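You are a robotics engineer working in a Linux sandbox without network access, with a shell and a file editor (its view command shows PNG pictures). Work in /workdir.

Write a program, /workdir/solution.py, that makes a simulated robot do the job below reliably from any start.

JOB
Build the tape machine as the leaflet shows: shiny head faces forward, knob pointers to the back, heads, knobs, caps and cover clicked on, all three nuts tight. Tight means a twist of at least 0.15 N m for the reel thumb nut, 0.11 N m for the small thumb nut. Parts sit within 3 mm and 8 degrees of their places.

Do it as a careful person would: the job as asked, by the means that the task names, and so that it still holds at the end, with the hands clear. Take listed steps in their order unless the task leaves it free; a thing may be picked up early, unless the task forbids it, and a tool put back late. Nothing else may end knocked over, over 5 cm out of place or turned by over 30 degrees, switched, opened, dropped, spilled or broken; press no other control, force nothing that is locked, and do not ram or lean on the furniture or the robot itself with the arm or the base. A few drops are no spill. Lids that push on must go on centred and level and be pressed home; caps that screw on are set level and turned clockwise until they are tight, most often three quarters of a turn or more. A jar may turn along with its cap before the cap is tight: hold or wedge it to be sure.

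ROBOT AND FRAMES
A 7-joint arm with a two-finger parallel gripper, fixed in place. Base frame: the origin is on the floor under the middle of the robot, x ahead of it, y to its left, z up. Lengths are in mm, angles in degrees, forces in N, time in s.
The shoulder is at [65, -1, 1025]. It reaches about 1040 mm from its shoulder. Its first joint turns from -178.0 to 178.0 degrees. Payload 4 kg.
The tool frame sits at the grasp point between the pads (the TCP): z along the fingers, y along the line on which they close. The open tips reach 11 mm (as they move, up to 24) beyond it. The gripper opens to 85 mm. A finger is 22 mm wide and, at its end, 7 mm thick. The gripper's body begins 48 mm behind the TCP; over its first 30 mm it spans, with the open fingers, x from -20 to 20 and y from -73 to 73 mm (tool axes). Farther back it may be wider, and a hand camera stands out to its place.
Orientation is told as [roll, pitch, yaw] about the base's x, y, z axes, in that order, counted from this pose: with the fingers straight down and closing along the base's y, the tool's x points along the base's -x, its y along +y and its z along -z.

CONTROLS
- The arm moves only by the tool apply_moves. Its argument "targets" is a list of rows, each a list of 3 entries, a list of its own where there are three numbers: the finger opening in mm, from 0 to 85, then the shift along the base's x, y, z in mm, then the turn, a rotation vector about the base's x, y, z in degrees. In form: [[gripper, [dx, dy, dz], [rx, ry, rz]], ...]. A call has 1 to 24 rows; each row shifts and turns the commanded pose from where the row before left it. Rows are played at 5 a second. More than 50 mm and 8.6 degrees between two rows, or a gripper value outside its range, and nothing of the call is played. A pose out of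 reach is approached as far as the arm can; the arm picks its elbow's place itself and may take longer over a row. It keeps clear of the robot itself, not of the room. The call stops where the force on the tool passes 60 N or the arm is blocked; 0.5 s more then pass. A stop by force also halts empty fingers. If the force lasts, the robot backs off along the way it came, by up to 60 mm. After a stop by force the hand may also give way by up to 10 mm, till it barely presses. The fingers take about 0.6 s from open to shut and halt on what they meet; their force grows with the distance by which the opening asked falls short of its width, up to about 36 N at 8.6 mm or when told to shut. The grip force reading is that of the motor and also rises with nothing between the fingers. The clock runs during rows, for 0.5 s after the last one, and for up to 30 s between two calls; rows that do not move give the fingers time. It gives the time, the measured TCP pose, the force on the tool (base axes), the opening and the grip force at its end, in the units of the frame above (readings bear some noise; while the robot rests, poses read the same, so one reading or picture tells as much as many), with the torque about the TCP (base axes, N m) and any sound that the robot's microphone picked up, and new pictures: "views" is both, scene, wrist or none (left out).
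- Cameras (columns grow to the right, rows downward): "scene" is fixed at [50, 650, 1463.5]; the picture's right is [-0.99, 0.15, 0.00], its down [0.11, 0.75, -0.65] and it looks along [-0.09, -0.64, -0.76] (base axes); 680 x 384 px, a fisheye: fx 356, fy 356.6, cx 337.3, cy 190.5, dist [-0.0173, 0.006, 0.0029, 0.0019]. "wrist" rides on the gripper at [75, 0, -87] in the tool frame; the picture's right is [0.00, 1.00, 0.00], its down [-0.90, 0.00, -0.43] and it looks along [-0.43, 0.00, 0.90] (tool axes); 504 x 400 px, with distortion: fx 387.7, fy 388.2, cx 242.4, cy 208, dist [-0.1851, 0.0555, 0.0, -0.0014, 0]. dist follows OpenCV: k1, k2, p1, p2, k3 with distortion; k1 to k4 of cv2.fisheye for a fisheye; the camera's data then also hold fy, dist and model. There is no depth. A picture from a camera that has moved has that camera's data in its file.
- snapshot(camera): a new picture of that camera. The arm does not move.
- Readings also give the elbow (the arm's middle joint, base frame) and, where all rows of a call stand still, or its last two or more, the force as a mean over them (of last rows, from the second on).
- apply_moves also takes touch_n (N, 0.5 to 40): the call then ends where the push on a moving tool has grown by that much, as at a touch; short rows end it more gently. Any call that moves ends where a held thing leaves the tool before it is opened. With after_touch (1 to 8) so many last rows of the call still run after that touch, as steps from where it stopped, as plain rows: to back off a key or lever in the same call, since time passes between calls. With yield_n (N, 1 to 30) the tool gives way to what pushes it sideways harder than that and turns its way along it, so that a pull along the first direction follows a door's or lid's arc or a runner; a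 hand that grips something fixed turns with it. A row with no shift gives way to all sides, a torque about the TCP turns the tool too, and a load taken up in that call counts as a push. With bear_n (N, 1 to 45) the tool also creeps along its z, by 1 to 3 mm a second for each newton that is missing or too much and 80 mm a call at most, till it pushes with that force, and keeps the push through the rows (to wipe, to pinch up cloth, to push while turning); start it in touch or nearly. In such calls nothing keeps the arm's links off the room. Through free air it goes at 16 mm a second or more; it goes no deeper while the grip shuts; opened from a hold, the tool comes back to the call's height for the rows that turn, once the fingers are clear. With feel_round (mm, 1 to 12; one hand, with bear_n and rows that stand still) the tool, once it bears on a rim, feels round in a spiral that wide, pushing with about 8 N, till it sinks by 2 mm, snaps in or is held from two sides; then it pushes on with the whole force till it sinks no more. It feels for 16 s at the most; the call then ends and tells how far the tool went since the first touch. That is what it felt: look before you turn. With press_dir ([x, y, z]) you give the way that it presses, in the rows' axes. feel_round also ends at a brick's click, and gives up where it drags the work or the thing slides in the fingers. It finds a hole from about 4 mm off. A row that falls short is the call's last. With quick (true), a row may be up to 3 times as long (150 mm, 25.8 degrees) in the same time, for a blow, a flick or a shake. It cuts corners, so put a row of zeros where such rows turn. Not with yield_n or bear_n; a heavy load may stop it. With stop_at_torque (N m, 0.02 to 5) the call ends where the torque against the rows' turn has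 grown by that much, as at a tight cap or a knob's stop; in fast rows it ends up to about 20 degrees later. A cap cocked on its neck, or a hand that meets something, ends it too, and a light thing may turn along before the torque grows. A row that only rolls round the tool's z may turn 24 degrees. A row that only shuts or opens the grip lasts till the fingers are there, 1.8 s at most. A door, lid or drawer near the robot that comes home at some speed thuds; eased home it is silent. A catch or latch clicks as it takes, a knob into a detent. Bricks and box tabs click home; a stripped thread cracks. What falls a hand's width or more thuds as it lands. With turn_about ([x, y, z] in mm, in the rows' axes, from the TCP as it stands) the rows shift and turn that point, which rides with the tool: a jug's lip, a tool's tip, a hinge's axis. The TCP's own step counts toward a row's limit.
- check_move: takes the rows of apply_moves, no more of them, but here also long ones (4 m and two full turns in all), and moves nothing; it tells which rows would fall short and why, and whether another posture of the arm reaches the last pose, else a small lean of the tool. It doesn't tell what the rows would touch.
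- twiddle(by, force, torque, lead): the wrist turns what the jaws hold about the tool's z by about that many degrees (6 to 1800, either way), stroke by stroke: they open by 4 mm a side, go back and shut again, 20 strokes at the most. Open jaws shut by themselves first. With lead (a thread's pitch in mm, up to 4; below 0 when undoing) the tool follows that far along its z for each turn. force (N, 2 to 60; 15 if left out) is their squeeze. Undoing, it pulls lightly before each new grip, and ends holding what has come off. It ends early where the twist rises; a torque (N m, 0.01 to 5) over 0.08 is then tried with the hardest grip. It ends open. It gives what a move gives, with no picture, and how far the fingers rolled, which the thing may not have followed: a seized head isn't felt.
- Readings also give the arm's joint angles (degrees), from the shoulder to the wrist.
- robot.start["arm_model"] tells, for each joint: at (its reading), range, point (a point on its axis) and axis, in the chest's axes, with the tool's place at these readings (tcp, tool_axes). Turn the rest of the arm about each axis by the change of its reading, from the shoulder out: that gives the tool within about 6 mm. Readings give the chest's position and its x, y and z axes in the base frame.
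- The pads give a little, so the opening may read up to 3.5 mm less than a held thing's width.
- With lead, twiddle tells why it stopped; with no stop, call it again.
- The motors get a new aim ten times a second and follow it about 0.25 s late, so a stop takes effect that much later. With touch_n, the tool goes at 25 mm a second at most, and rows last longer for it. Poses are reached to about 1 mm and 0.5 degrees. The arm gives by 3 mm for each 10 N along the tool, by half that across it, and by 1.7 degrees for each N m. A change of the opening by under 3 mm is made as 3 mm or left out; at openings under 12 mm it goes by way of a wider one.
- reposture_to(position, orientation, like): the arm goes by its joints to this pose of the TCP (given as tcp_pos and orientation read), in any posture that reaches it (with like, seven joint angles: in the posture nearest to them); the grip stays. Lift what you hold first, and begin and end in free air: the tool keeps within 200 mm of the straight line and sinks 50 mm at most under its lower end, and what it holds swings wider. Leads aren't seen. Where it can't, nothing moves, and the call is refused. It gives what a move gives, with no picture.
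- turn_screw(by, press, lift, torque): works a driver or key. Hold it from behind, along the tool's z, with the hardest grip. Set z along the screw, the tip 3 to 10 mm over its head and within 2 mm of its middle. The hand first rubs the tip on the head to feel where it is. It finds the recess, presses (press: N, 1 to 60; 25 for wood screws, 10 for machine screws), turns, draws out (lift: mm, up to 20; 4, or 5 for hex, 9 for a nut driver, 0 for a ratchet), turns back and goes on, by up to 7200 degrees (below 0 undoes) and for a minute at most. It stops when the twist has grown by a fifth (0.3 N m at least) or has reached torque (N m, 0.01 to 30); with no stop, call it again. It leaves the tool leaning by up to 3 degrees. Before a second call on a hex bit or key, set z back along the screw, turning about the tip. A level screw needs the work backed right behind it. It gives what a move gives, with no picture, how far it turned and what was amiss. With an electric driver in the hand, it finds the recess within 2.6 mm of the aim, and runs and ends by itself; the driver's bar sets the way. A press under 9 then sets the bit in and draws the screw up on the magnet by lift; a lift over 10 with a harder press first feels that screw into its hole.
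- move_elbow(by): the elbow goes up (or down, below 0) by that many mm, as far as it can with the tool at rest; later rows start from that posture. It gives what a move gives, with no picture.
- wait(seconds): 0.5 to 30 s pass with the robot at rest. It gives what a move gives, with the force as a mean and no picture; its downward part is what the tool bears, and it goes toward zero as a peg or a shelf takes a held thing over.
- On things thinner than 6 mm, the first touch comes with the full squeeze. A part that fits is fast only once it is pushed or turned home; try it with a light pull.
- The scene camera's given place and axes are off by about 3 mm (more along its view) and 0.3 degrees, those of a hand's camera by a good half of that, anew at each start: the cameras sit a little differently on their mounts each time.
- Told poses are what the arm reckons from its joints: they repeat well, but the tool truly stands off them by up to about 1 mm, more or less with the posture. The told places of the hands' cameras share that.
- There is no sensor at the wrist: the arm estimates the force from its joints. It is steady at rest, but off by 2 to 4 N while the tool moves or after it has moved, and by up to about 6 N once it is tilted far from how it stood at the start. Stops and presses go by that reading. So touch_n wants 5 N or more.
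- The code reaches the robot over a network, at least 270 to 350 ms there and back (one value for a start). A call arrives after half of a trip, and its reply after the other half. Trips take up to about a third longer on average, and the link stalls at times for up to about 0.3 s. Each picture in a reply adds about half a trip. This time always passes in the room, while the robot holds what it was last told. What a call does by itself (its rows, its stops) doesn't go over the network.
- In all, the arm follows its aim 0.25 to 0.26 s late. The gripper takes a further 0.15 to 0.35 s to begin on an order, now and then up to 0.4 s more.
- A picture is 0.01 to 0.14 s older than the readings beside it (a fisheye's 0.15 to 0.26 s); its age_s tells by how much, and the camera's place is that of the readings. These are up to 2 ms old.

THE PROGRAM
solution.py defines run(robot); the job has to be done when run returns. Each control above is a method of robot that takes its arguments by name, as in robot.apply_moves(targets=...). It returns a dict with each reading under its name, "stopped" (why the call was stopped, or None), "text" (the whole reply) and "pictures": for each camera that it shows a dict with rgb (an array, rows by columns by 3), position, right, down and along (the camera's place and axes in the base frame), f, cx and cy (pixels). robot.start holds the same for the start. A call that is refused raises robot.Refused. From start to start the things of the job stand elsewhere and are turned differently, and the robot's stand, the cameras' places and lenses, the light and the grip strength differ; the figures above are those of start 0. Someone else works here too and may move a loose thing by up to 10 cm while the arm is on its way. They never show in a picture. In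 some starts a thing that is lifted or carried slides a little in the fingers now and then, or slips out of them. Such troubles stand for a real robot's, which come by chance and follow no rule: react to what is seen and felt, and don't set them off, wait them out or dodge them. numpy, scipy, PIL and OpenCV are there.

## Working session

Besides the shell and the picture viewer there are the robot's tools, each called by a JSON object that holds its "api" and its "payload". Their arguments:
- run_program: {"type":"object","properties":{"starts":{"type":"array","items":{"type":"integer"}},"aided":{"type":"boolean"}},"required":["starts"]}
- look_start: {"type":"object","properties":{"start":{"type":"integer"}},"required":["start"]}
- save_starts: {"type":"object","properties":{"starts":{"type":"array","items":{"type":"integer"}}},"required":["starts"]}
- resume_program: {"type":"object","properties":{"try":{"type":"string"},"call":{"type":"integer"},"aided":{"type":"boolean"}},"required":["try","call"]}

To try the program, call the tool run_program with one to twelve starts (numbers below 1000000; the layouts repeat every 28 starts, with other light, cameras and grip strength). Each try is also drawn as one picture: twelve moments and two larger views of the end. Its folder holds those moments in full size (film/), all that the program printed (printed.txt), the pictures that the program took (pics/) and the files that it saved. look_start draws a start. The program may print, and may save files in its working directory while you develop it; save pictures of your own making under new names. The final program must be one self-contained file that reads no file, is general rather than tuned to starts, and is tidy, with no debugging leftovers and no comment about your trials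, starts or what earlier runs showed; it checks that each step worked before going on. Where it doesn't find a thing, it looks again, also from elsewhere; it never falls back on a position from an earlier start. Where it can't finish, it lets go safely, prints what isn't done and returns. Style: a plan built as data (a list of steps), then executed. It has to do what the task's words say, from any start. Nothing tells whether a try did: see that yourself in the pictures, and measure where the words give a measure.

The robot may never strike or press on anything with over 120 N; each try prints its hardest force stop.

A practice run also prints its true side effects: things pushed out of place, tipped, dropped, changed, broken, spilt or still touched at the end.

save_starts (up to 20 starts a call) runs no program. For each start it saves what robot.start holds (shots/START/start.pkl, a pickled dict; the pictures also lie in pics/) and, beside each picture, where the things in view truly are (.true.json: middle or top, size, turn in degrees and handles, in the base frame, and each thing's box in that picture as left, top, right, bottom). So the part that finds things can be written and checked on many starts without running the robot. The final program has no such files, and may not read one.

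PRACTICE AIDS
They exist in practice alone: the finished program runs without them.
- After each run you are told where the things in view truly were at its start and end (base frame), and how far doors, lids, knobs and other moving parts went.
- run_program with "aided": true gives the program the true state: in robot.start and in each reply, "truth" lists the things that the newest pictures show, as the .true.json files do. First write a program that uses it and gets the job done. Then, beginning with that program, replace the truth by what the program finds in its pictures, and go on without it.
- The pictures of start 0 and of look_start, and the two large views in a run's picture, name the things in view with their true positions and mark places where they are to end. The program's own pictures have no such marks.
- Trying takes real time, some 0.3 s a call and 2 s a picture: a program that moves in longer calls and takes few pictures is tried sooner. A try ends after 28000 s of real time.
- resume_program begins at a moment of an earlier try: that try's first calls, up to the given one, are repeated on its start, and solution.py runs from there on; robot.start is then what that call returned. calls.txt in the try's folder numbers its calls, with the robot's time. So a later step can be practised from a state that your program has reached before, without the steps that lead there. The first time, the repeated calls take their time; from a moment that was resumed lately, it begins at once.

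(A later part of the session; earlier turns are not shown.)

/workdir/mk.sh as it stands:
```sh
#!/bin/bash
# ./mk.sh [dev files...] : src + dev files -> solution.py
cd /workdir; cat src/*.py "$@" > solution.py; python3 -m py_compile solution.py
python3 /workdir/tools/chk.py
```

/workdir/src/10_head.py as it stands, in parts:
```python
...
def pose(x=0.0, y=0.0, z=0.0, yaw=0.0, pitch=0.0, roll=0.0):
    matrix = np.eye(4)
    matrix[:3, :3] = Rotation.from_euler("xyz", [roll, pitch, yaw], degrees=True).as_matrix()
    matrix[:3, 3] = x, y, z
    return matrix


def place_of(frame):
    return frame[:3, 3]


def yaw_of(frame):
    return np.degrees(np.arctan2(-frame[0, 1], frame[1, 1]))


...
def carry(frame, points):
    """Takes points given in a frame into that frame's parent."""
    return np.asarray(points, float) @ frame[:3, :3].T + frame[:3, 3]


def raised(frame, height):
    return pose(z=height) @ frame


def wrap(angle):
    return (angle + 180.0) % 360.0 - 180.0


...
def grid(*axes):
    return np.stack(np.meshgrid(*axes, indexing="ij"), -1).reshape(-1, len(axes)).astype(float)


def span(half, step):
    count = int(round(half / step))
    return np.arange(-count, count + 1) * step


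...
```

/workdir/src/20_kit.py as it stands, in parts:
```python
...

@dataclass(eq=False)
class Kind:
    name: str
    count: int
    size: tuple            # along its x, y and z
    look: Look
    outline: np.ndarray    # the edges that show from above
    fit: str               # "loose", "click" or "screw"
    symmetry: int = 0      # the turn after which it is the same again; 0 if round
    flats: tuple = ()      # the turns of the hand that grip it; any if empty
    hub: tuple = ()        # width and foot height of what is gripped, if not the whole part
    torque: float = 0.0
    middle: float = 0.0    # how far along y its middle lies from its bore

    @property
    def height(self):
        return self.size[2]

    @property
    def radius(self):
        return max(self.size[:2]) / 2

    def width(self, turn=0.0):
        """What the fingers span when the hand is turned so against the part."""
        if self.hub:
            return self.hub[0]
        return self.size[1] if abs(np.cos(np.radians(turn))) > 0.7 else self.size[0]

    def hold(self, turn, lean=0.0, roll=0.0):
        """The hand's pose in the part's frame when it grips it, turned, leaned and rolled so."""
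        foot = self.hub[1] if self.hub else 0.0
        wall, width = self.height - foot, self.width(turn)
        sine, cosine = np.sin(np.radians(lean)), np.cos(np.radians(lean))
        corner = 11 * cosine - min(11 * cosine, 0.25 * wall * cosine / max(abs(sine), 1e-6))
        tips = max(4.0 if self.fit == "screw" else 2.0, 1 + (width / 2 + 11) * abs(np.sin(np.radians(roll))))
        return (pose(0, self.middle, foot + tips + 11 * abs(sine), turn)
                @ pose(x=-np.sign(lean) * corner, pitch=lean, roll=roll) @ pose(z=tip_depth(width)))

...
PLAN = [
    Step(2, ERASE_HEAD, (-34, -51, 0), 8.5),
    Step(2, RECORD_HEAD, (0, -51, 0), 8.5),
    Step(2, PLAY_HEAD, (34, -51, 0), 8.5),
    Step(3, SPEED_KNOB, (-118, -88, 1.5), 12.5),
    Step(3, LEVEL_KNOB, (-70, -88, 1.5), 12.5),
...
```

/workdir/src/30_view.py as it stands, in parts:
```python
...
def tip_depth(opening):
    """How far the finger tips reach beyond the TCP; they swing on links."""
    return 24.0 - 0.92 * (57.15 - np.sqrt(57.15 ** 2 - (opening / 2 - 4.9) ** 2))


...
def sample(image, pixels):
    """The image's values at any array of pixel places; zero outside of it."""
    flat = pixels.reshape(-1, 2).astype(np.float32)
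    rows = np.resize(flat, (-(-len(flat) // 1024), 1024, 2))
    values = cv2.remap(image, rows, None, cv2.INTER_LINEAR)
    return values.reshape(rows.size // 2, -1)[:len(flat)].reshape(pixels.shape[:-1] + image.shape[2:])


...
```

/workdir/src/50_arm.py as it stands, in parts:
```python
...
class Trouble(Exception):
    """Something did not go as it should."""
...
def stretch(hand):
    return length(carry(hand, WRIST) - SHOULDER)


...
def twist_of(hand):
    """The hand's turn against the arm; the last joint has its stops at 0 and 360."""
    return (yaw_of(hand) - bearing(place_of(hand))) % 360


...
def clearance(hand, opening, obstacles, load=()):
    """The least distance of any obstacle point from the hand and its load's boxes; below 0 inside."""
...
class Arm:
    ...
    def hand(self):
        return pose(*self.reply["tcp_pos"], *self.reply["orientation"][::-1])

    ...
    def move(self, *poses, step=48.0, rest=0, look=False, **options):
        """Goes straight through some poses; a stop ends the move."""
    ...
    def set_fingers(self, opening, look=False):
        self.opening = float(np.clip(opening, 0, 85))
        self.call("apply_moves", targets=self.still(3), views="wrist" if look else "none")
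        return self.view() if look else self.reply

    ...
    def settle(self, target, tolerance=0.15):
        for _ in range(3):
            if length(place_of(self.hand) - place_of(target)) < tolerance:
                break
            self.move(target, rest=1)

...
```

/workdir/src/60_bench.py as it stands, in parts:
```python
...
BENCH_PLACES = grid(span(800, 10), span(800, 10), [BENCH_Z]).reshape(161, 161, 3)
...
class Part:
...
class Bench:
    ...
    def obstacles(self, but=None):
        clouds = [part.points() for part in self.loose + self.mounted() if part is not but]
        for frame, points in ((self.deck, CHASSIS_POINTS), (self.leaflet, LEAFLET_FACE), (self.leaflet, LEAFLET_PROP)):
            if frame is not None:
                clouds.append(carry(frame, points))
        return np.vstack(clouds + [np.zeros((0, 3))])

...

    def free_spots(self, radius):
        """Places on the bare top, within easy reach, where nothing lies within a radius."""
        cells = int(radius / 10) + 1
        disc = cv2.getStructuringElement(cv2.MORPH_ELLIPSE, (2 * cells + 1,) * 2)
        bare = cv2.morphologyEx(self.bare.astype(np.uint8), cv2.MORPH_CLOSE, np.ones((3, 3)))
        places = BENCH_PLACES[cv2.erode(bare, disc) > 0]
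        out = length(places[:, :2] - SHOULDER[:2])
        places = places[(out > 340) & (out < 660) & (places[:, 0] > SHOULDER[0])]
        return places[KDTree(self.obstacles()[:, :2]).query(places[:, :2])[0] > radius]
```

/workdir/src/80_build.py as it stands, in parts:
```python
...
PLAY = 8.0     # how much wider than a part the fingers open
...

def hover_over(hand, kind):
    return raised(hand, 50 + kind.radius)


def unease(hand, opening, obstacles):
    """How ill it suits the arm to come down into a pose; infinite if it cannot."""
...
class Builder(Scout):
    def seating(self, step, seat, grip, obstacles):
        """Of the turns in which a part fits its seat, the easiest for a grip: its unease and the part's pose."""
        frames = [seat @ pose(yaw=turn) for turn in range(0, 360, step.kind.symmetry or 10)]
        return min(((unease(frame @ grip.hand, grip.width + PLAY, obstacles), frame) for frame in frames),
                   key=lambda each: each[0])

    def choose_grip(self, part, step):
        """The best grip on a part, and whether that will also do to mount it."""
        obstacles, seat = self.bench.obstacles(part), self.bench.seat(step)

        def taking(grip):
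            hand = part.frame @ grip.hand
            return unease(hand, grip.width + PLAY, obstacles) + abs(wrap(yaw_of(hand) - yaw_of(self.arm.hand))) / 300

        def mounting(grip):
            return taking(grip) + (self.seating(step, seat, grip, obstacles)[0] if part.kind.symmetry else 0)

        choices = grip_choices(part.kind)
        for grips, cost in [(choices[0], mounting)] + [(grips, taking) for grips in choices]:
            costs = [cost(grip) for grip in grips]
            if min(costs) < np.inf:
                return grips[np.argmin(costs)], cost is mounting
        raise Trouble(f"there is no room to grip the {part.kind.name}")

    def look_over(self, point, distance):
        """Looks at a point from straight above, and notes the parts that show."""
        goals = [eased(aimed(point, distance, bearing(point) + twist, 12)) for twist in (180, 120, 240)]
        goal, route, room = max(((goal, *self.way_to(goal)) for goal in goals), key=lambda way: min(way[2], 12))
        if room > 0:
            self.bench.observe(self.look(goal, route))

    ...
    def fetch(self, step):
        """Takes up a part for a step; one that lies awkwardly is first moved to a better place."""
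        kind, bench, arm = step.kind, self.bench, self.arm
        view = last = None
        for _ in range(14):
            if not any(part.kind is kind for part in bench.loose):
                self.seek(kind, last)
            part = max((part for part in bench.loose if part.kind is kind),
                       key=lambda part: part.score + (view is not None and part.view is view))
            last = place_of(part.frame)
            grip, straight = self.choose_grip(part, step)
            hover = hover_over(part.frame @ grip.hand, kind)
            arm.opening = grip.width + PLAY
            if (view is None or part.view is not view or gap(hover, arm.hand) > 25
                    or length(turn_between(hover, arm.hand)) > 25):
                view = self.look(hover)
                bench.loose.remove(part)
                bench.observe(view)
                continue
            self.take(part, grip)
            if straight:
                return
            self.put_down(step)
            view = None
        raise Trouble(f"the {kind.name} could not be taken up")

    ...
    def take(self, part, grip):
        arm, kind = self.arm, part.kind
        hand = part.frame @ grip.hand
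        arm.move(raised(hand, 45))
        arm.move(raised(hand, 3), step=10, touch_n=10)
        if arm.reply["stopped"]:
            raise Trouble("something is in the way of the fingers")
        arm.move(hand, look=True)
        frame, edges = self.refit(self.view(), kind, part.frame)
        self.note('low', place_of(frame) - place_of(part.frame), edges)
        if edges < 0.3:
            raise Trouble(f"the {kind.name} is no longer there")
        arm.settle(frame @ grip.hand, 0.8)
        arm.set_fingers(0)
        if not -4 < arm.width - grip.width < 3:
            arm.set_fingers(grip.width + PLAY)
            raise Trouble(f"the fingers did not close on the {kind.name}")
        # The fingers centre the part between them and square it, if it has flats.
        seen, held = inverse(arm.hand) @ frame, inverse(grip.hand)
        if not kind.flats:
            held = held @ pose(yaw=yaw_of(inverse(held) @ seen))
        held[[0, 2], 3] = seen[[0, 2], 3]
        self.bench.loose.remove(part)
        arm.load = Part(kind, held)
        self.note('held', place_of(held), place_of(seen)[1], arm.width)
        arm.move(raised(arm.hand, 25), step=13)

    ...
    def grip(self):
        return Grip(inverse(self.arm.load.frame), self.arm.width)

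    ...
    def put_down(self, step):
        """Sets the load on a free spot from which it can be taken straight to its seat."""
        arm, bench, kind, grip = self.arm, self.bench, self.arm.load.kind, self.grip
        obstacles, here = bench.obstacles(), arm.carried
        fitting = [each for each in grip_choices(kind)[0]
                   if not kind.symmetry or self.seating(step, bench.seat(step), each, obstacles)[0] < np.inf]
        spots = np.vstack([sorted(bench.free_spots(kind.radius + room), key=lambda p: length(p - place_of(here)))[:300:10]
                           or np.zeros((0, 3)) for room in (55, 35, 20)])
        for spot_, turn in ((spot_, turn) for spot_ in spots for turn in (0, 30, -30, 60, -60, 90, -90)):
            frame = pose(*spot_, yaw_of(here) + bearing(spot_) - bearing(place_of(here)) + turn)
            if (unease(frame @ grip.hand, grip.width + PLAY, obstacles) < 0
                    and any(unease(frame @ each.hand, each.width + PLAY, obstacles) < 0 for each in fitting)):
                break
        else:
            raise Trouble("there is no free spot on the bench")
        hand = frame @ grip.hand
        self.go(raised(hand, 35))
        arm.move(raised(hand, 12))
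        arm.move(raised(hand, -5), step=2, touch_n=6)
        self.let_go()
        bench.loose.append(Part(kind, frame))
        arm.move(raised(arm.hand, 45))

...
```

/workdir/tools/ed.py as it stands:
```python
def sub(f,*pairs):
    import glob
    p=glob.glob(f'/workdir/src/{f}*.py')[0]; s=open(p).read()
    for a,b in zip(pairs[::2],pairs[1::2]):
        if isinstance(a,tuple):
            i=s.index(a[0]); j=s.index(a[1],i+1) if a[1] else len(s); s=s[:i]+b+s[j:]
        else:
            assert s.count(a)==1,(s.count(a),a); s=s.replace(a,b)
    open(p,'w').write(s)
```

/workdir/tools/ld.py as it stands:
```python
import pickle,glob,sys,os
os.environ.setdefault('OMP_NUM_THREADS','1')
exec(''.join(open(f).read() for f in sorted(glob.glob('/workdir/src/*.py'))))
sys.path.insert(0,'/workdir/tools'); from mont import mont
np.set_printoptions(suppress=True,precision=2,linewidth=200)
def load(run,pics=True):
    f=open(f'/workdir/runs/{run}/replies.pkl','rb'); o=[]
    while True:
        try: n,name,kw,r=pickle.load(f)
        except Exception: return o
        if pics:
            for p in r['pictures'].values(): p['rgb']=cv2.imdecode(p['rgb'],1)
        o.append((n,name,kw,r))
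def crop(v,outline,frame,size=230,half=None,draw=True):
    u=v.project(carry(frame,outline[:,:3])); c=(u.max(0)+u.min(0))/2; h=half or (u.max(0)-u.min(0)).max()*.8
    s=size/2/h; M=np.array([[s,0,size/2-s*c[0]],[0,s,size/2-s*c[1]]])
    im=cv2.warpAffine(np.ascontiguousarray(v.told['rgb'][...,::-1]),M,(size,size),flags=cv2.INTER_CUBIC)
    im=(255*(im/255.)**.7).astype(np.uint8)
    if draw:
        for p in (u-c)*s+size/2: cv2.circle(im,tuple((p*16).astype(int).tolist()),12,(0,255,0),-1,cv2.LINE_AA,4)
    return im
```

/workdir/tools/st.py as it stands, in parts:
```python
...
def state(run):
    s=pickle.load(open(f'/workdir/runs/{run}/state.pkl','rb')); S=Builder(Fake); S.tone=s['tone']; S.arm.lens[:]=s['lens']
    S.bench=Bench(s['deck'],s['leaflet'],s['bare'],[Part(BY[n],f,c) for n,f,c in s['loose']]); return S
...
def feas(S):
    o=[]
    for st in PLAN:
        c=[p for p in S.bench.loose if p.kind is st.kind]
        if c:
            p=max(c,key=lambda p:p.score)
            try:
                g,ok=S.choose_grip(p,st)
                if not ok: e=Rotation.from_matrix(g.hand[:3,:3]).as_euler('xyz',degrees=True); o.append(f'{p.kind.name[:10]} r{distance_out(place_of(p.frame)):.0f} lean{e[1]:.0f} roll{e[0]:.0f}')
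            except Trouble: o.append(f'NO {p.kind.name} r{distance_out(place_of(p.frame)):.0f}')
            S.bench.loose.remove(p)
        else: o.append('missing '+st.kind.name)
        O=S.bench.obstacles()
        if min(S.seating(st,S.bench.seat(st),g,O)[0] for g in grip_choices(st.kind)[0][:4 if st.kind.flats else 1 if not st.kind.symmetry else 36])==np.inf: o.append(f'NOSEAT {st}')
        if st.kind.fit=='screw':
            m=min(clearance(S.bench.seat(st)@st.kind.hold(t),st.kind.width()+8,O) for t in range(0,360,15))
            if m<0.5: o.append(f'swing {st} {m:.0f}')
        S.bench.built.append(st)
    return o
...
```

View /workdir/v/a.png

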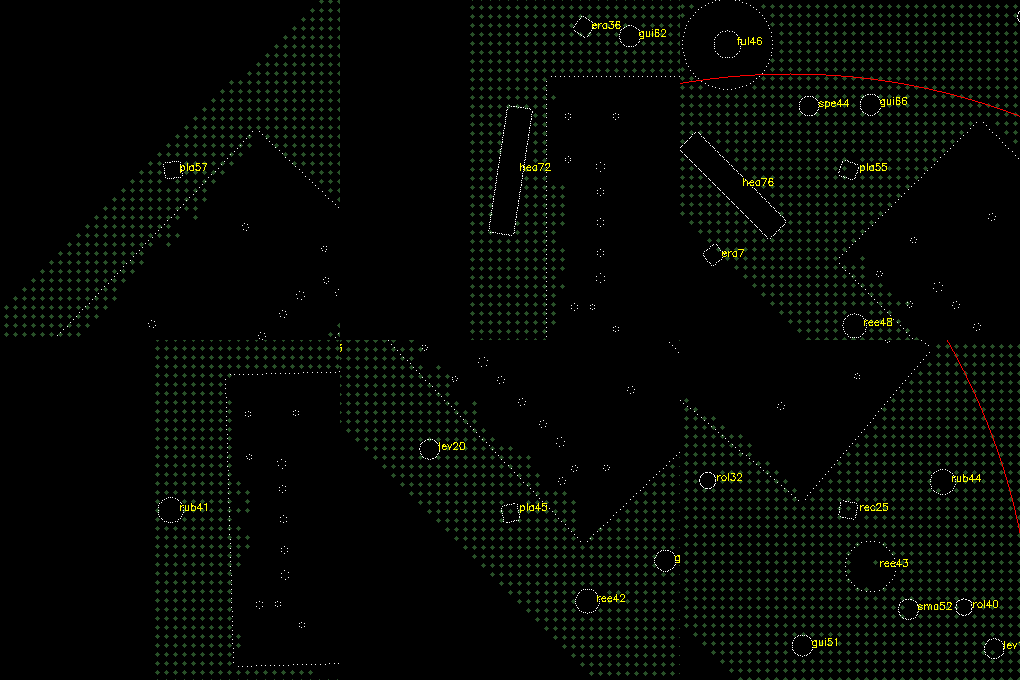

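```bash
cd /workdir; cat > /tmp/e.py <<'E'
exec(open('/workdir/tools/ed.py').read())
sub('80', ('@dataclass\nclass Grip','def hover_over'), '''@dataclass
class Grip:
    hand: np.ndarray     # the hand's pose in the part's frame
    width: float
    skew: float = 0.0    # how far the closing fingers turn the part

    @property
    def opening(self):
        return self.width * (1 + 0.8 * abs(np.sin(np.radians(self.skew)))) + PLAY

    def on(self, part):
        return part.frame @ pose(y=part.kind.middle, yaw=self.skew) @ pose(y=-part.kind.middle) @ self.hand


def grip_choices(kind):
    """The ways to grip a kind: straight from above, leaned, and askew, off its middle or rolled as well."""
    def grips(step, leans, rolls=(0,), skews=(0,), shifts=(0,)):
        return [Grip(pose(x=shift) @ kind.hold(turn, lean, roll), kind.width(turn), skew)
                for turn in kind.flats or range(0, 360, step) for lean, roll, skew, shift in grid(leans, rolls, skews, shifts)]

    leans = span(48, 6)
    odd = {"shifts": span(56, 28)} if kind.symmetry == 180 else {"skews": span(24, 12)} if kind.flats else {}
    return grips(10, [0]), grips(15, leans), grips(30, leans, span(12, 6), **odd)


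''',
'''            hand = part.frame @ grip.hand
            return unease(hand, grip.width + PLAY, obstacles) + abs(wrap(yaw_of(hand) - yaw_of(self.arm.hand))) / 300''',
'''            hand = grip.on(part)
            return (unease(hand, grip.opening, obstacles) + abs(grip.skew) / 12
                    + abs(wrap(yaw_of(hand) - yaw_of(self.arm.hand))) / 300)''',
'''hover_over(part.frame @ grip.hand, kind)
            arm.opening = grip.width + PLAY''','''hover_over(grip.on(part), kind)
            arm.opening = grip.opening''',
'''        hand = part.frame @ grip.hand
        arm.move(raised(hand, 45))''','''        hand = grip.on(part)
        arm.move(raised(hand, 45))''',
'''        arm.settle(frame @ grip.hand, 0.8)''','''        arm.settle(grip.on(Part(kind, frame)), 0.8)''',
'''            arm.set_fingers(grip.width + PLAY)
            raise''','''            arm.set_fingers(grip.opening)
            raise''',
'unease(frame @ grip.hand, grip.width + PLAY, obstacles), frame)','unease(frame @ grip.hand, grip.opening, obstacles), frame)',
'(unease(frame @ grip.hand, grip.width + PLAY, obstacles) < 0','(unease(frame @ grip.hand, grip.opening, obstacles) < 0',
'each.width + PLAY','each.opening')
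E
python3 /tmp/e.py; sed -i "s/roll{e\[0\]:.0f}')/roll{e[0]:.0f} skew{g.skew} x{g.hand[0,3]:.0f}'.replace(' roll0','').replace(' skew0.0',''))/" tools/st.py;  time python3 tools/st.py 016_start2807 016_start2811; cat > /tmp/q.py <<'E'
exec(open('/workdir/tools/st.py').read().split("if __name__")[0])
for run,name in (('016_start2807','playback head'),('016_start2811','head cover')):
    S=state(run); B=S.bench; p=[p for p in B.loose if p.kind.name==name][0]
    O=B.obstacles(p); best=[]
    for g in sum(grip_choices(p.kind),[]):
        h=g.on(p); best.append((round(min(clearance(raised(h,z),g.opening,O) for z in(0,12,30,60)),1),round(stretch(h)),round(twist_of(h)),Rotation.from_matrix(g.hand[:3,:3]).as_euler('xyz',degrees=True).round(),g.skew,g.hand[0,3].round()))
    print(sorted(best,key=lambda b:-b[0])[:3]); print(sorted([b for b in best if b[1]>262 and abs(b[2]-180)<160],key=lambda b:-b[0])[:3])
E
python3 /tmp/q.py | sed 's/np.float64//g; s/array//g; s/np.True_/T/g; s/np.False_/F/g'
```

```text
016_start2807 ['playback h r284 lean0 roll-12 skew24.0 x0', 'level knob r809 lean18 x2', 'rubber pin r734 lean6 x-2', 'full reel r711 lean6 x-2', 'empty reel r705 lean6 x-2', 'reel thumb r719 lean6 x-2']
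016_start2811 ['erase head r373 lean0 x0', 'head cover r245 lean42 roll12 x-66']
[((23.4), 65, 175, ([-12.,  48.,   0.]), (24.0), (14.0)), ((22.5), 68, 174, ([-12.,  42.,   0.]), (24.0), (13.0)), ((22.3), 145, 171, ([-12.,  24.,  -0.]), (24.0), (9.0))]
[((6.8), 280, 167, ([-12.,   0.,   0.]), (24.0), (0.0)), ((5.2), 283, 166, ([-6.,  0.,  0.]), (24.0), (0.0)), ((1.2), 314, 165, ([-12.,  -6.,   0.]), (24.0), (-2.0))]
[((6.4), 206, 84, ([-12., -24.,   0.]), (0.0), (-61.0)), ((6.4), 206, 264, ([ 12.,  24., 180.]), (0.0), (-61.0)), ((5.6), 192, 85, ([-12., -18.,   0.]), (0.0), (-60.0))]
[((2.1), 288, 262, ([ 12.,  48., 180.]), (0.0), (-68.0)), ((1.7), 265, 82, ([-12., -42.,  -0.]), (0.0), (-66.0)), ((1.7), 265, 262, ([ 12.,  42., 180.]), (0.0), (-66.0))]
real	0m22.355s
user	0m21.716s
sys	0m0.079s
```

```bash
cd /workdir; cat > /tmp/e.py <<'E'
exec(open('/workdir/tools/ed.py').read())
sub('60','''    def free_spots(self, radius):''','''    def bears(self, points):
        """Whether there is bench under all of some points."""
        top = cv2.morphologyEx(self.bare.astype(np.uint8), cv2.MORPH_CLOSE, np.ones((13, 13)))
        return sample(top, (points[:, 1::-1] - BENCH_PLACES[0, 0, :2]) / 10).all()

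    def free_spots(self, radius):''')
sub('80', '''    return grips(10, [0]), grips(15, leans), grips(30, leans, span(12, 6), **odd)
''','''    rolls = [roll for roll in span(12, 6) if not roll or (kind.width() + 11) * abs(roll) / 57 < kind.wall - 5]
    return grips(10, [0]), grips(15, leans), grips(30, leans, rolls, **odd)
''',
'''        raise Trouble(f"there is no room to grip the {part.kind.name}")
''','''        return None, False
''',
'''            hover = hover_over(grip.on(part), kind)
            arm.opening = grip.opening
''','''            hand, way = (grip.on(part), None) if grip else self.choose_drag(part)
            hover = hover_over(hand, kind)
            arm.opening = grip.opening if grip else 40.0
''',
'''            self.take(part, grip)
            if straight:
                return
            self.put_down(step)
            view = None
''','''            if grip:
                self.take(part, grip)
                if straight:
                    return
                self.put_down(step)
            else:
                self.drag(part, hand, way)
            view = None
''',
'''    def look_over(''','''    def choose_drag(self, part):
        """Where the shut fingertips can bear on a part, and a way that takes it to where it can be gripped."""
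        kind, obstacles = part.kind, self.bench.obstacles(part)
        grips, others = sum(grip_choices(kind)[:2], [])[::1 if kind.flats else 7], KDTree(obstacles)
        top = carry(part.frame, (0, kind.middle, kind.height))
        hands = [pose(*top, yaw) @ pose(11 * np.sin(np.radians(lean) * -1) * 0, 0, 11 * abs(np.sin(np.radians(lean))), pitch=lean)
                 @ pose(z=tip_depth(0)) for yaw, lean in grid(span(170, 20), span(45, 15))]
        hands = sorted((hand for hand in hands if unease(hand, 0, obstacles) < np.inf),
                       key=lambda hand: unease(hand, 0, obstacles))
        for way in sorted(grid(span(160, 20), span(160, 20), [0]), key=length):
            stages = [pose(*way * share) for share in (0.25, 0.5, 0.75, 1)]
            points = np.vstack([carry(stage, part.points()) for stage in stages])
            if not self.bench.bears(points) or others.query(points)[0].min() < min(8, others.query(part.points())[0].min()):
                continue
            moved = Part(kind, stages[-1] @ part.frame)
            if any(unease(grip.on(moved), grip.opening + 8, obstacles) < 5 for grip in grips):
                for hand in hands:
                    if all(unease(stage @ hand, 0, obstacles) < np.inf for stage in stages):
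                        return hand, way
        raise Trouble(f"there is no room to grip the {kind.name}")

    def drag(self, part, hand, way):
        arm = self.arm
        arm.set_fingers(0)
        arm.move(raised(hand, 30), raised(hand, 10))
        arm.move(raised(hand, -3), step=2, touch_n=6)
        arm.move(pose(*way) @ arm.hand, step=5, bear_n=8)
        part.frame = pose(*way) @ part.frame
        arm.move(raised(arm.hand, 45))

    def look_over(''',
"pose(11 * np.sin(np.radians(lean) * -1) * 0, 0, 11 * abs(np.sin(np.radians(lean))), pitch=lean)","pose(z=11 * abs(np.sin(np.radians(lean))), pitch=lean)")
sub('20','''    def width(self''','''    @property
    def wall(self):
        """The height of what the fingers can grip."""
        return self.height - (self.hub[1] if self.hub else 0.0)

    def width(self''',
'''        foot = self.hub[1] if self.hub else 0.0
        wall, width = self.height - foot, self.width(turn)
''','''        foot, wall, width = self.height - self.wall, self.wall, self.width(turn)
''')
E
python3 /tmp/e.py; cat > /tmp/q.py <<'E'
exec(open('/workdir/tools/st.py').read().split("if __name__")[0])
import time
for run,name in (('016_start2807','playback head'),('016_start2811','head cover')):
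    S=state(run); B=S.bench; p=[p for p in B.loose if p.kind.name==name][0]; t=time.time()
    g,_=S.choose_grip(p,[s for s in PLAN if s.kind is p.kind][0]); print(g and (g.skew,Rotation.from_matrix(g.hand[:3,:3]).as_euler('xyz',degrees=True).round()),time.time()-t)
    h,w=S.choose_drag(p); print(place_of(h),Rotation.from_matrix(h[:3,:3]).as_euler('xyz',degrees=True).round(),w,time.time()-t)
E
python3 /tmp/q.py; ./mk.sh dev/rec.py dev/e8.py
```

```text
(np.float64(24.0), array([-12.,   0.,   0.])) 2.63641357421875
[ 265.49 -197.82  783.81] [  0.   0. 140.] [-40. -20.   0.] 3.7564280033111572
None 0.9438943862915039
[294.46  42.84 774.61] [  0.  45. 120.] [-20. 100.   0.] 2.342881679534912
```

```bash
cd /workdir; cat > /tmp/e.py <<'E'
exec(open('/workdir/tools/ed.py').read())
sub('80', '''pose(z=11 * abs(np.sin(np.radians(lean))), pitch=lean)
                 @ pose(z=tip_depth(0)) for''','''pose(pitch=lean) @ pose(-11 * np.sign(lean), 0, tip_depth(0))
                 for''',
'step=5, bear_n=8)','step=5, bear_n=8, press_dir=[0, 0, -1])')
E
python3 /tmp/e.py; python3 /tmp/q.py; ./mk.sh dev/rec.py dev/e8.py
```

```text
(np.float64(24.0), array([-12.,   0.,   0.])) 2.6190454959869385
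[ 265.49 -197.82  783.81] [  0.   0. 140.] [-40. -20.   0.] 3.6974639892578125
None 0.9320752620697021
[302.1   23.87 775.84] [   0.  -15. -100.] [-20. 100.   0.] 2.3212828636169434
```

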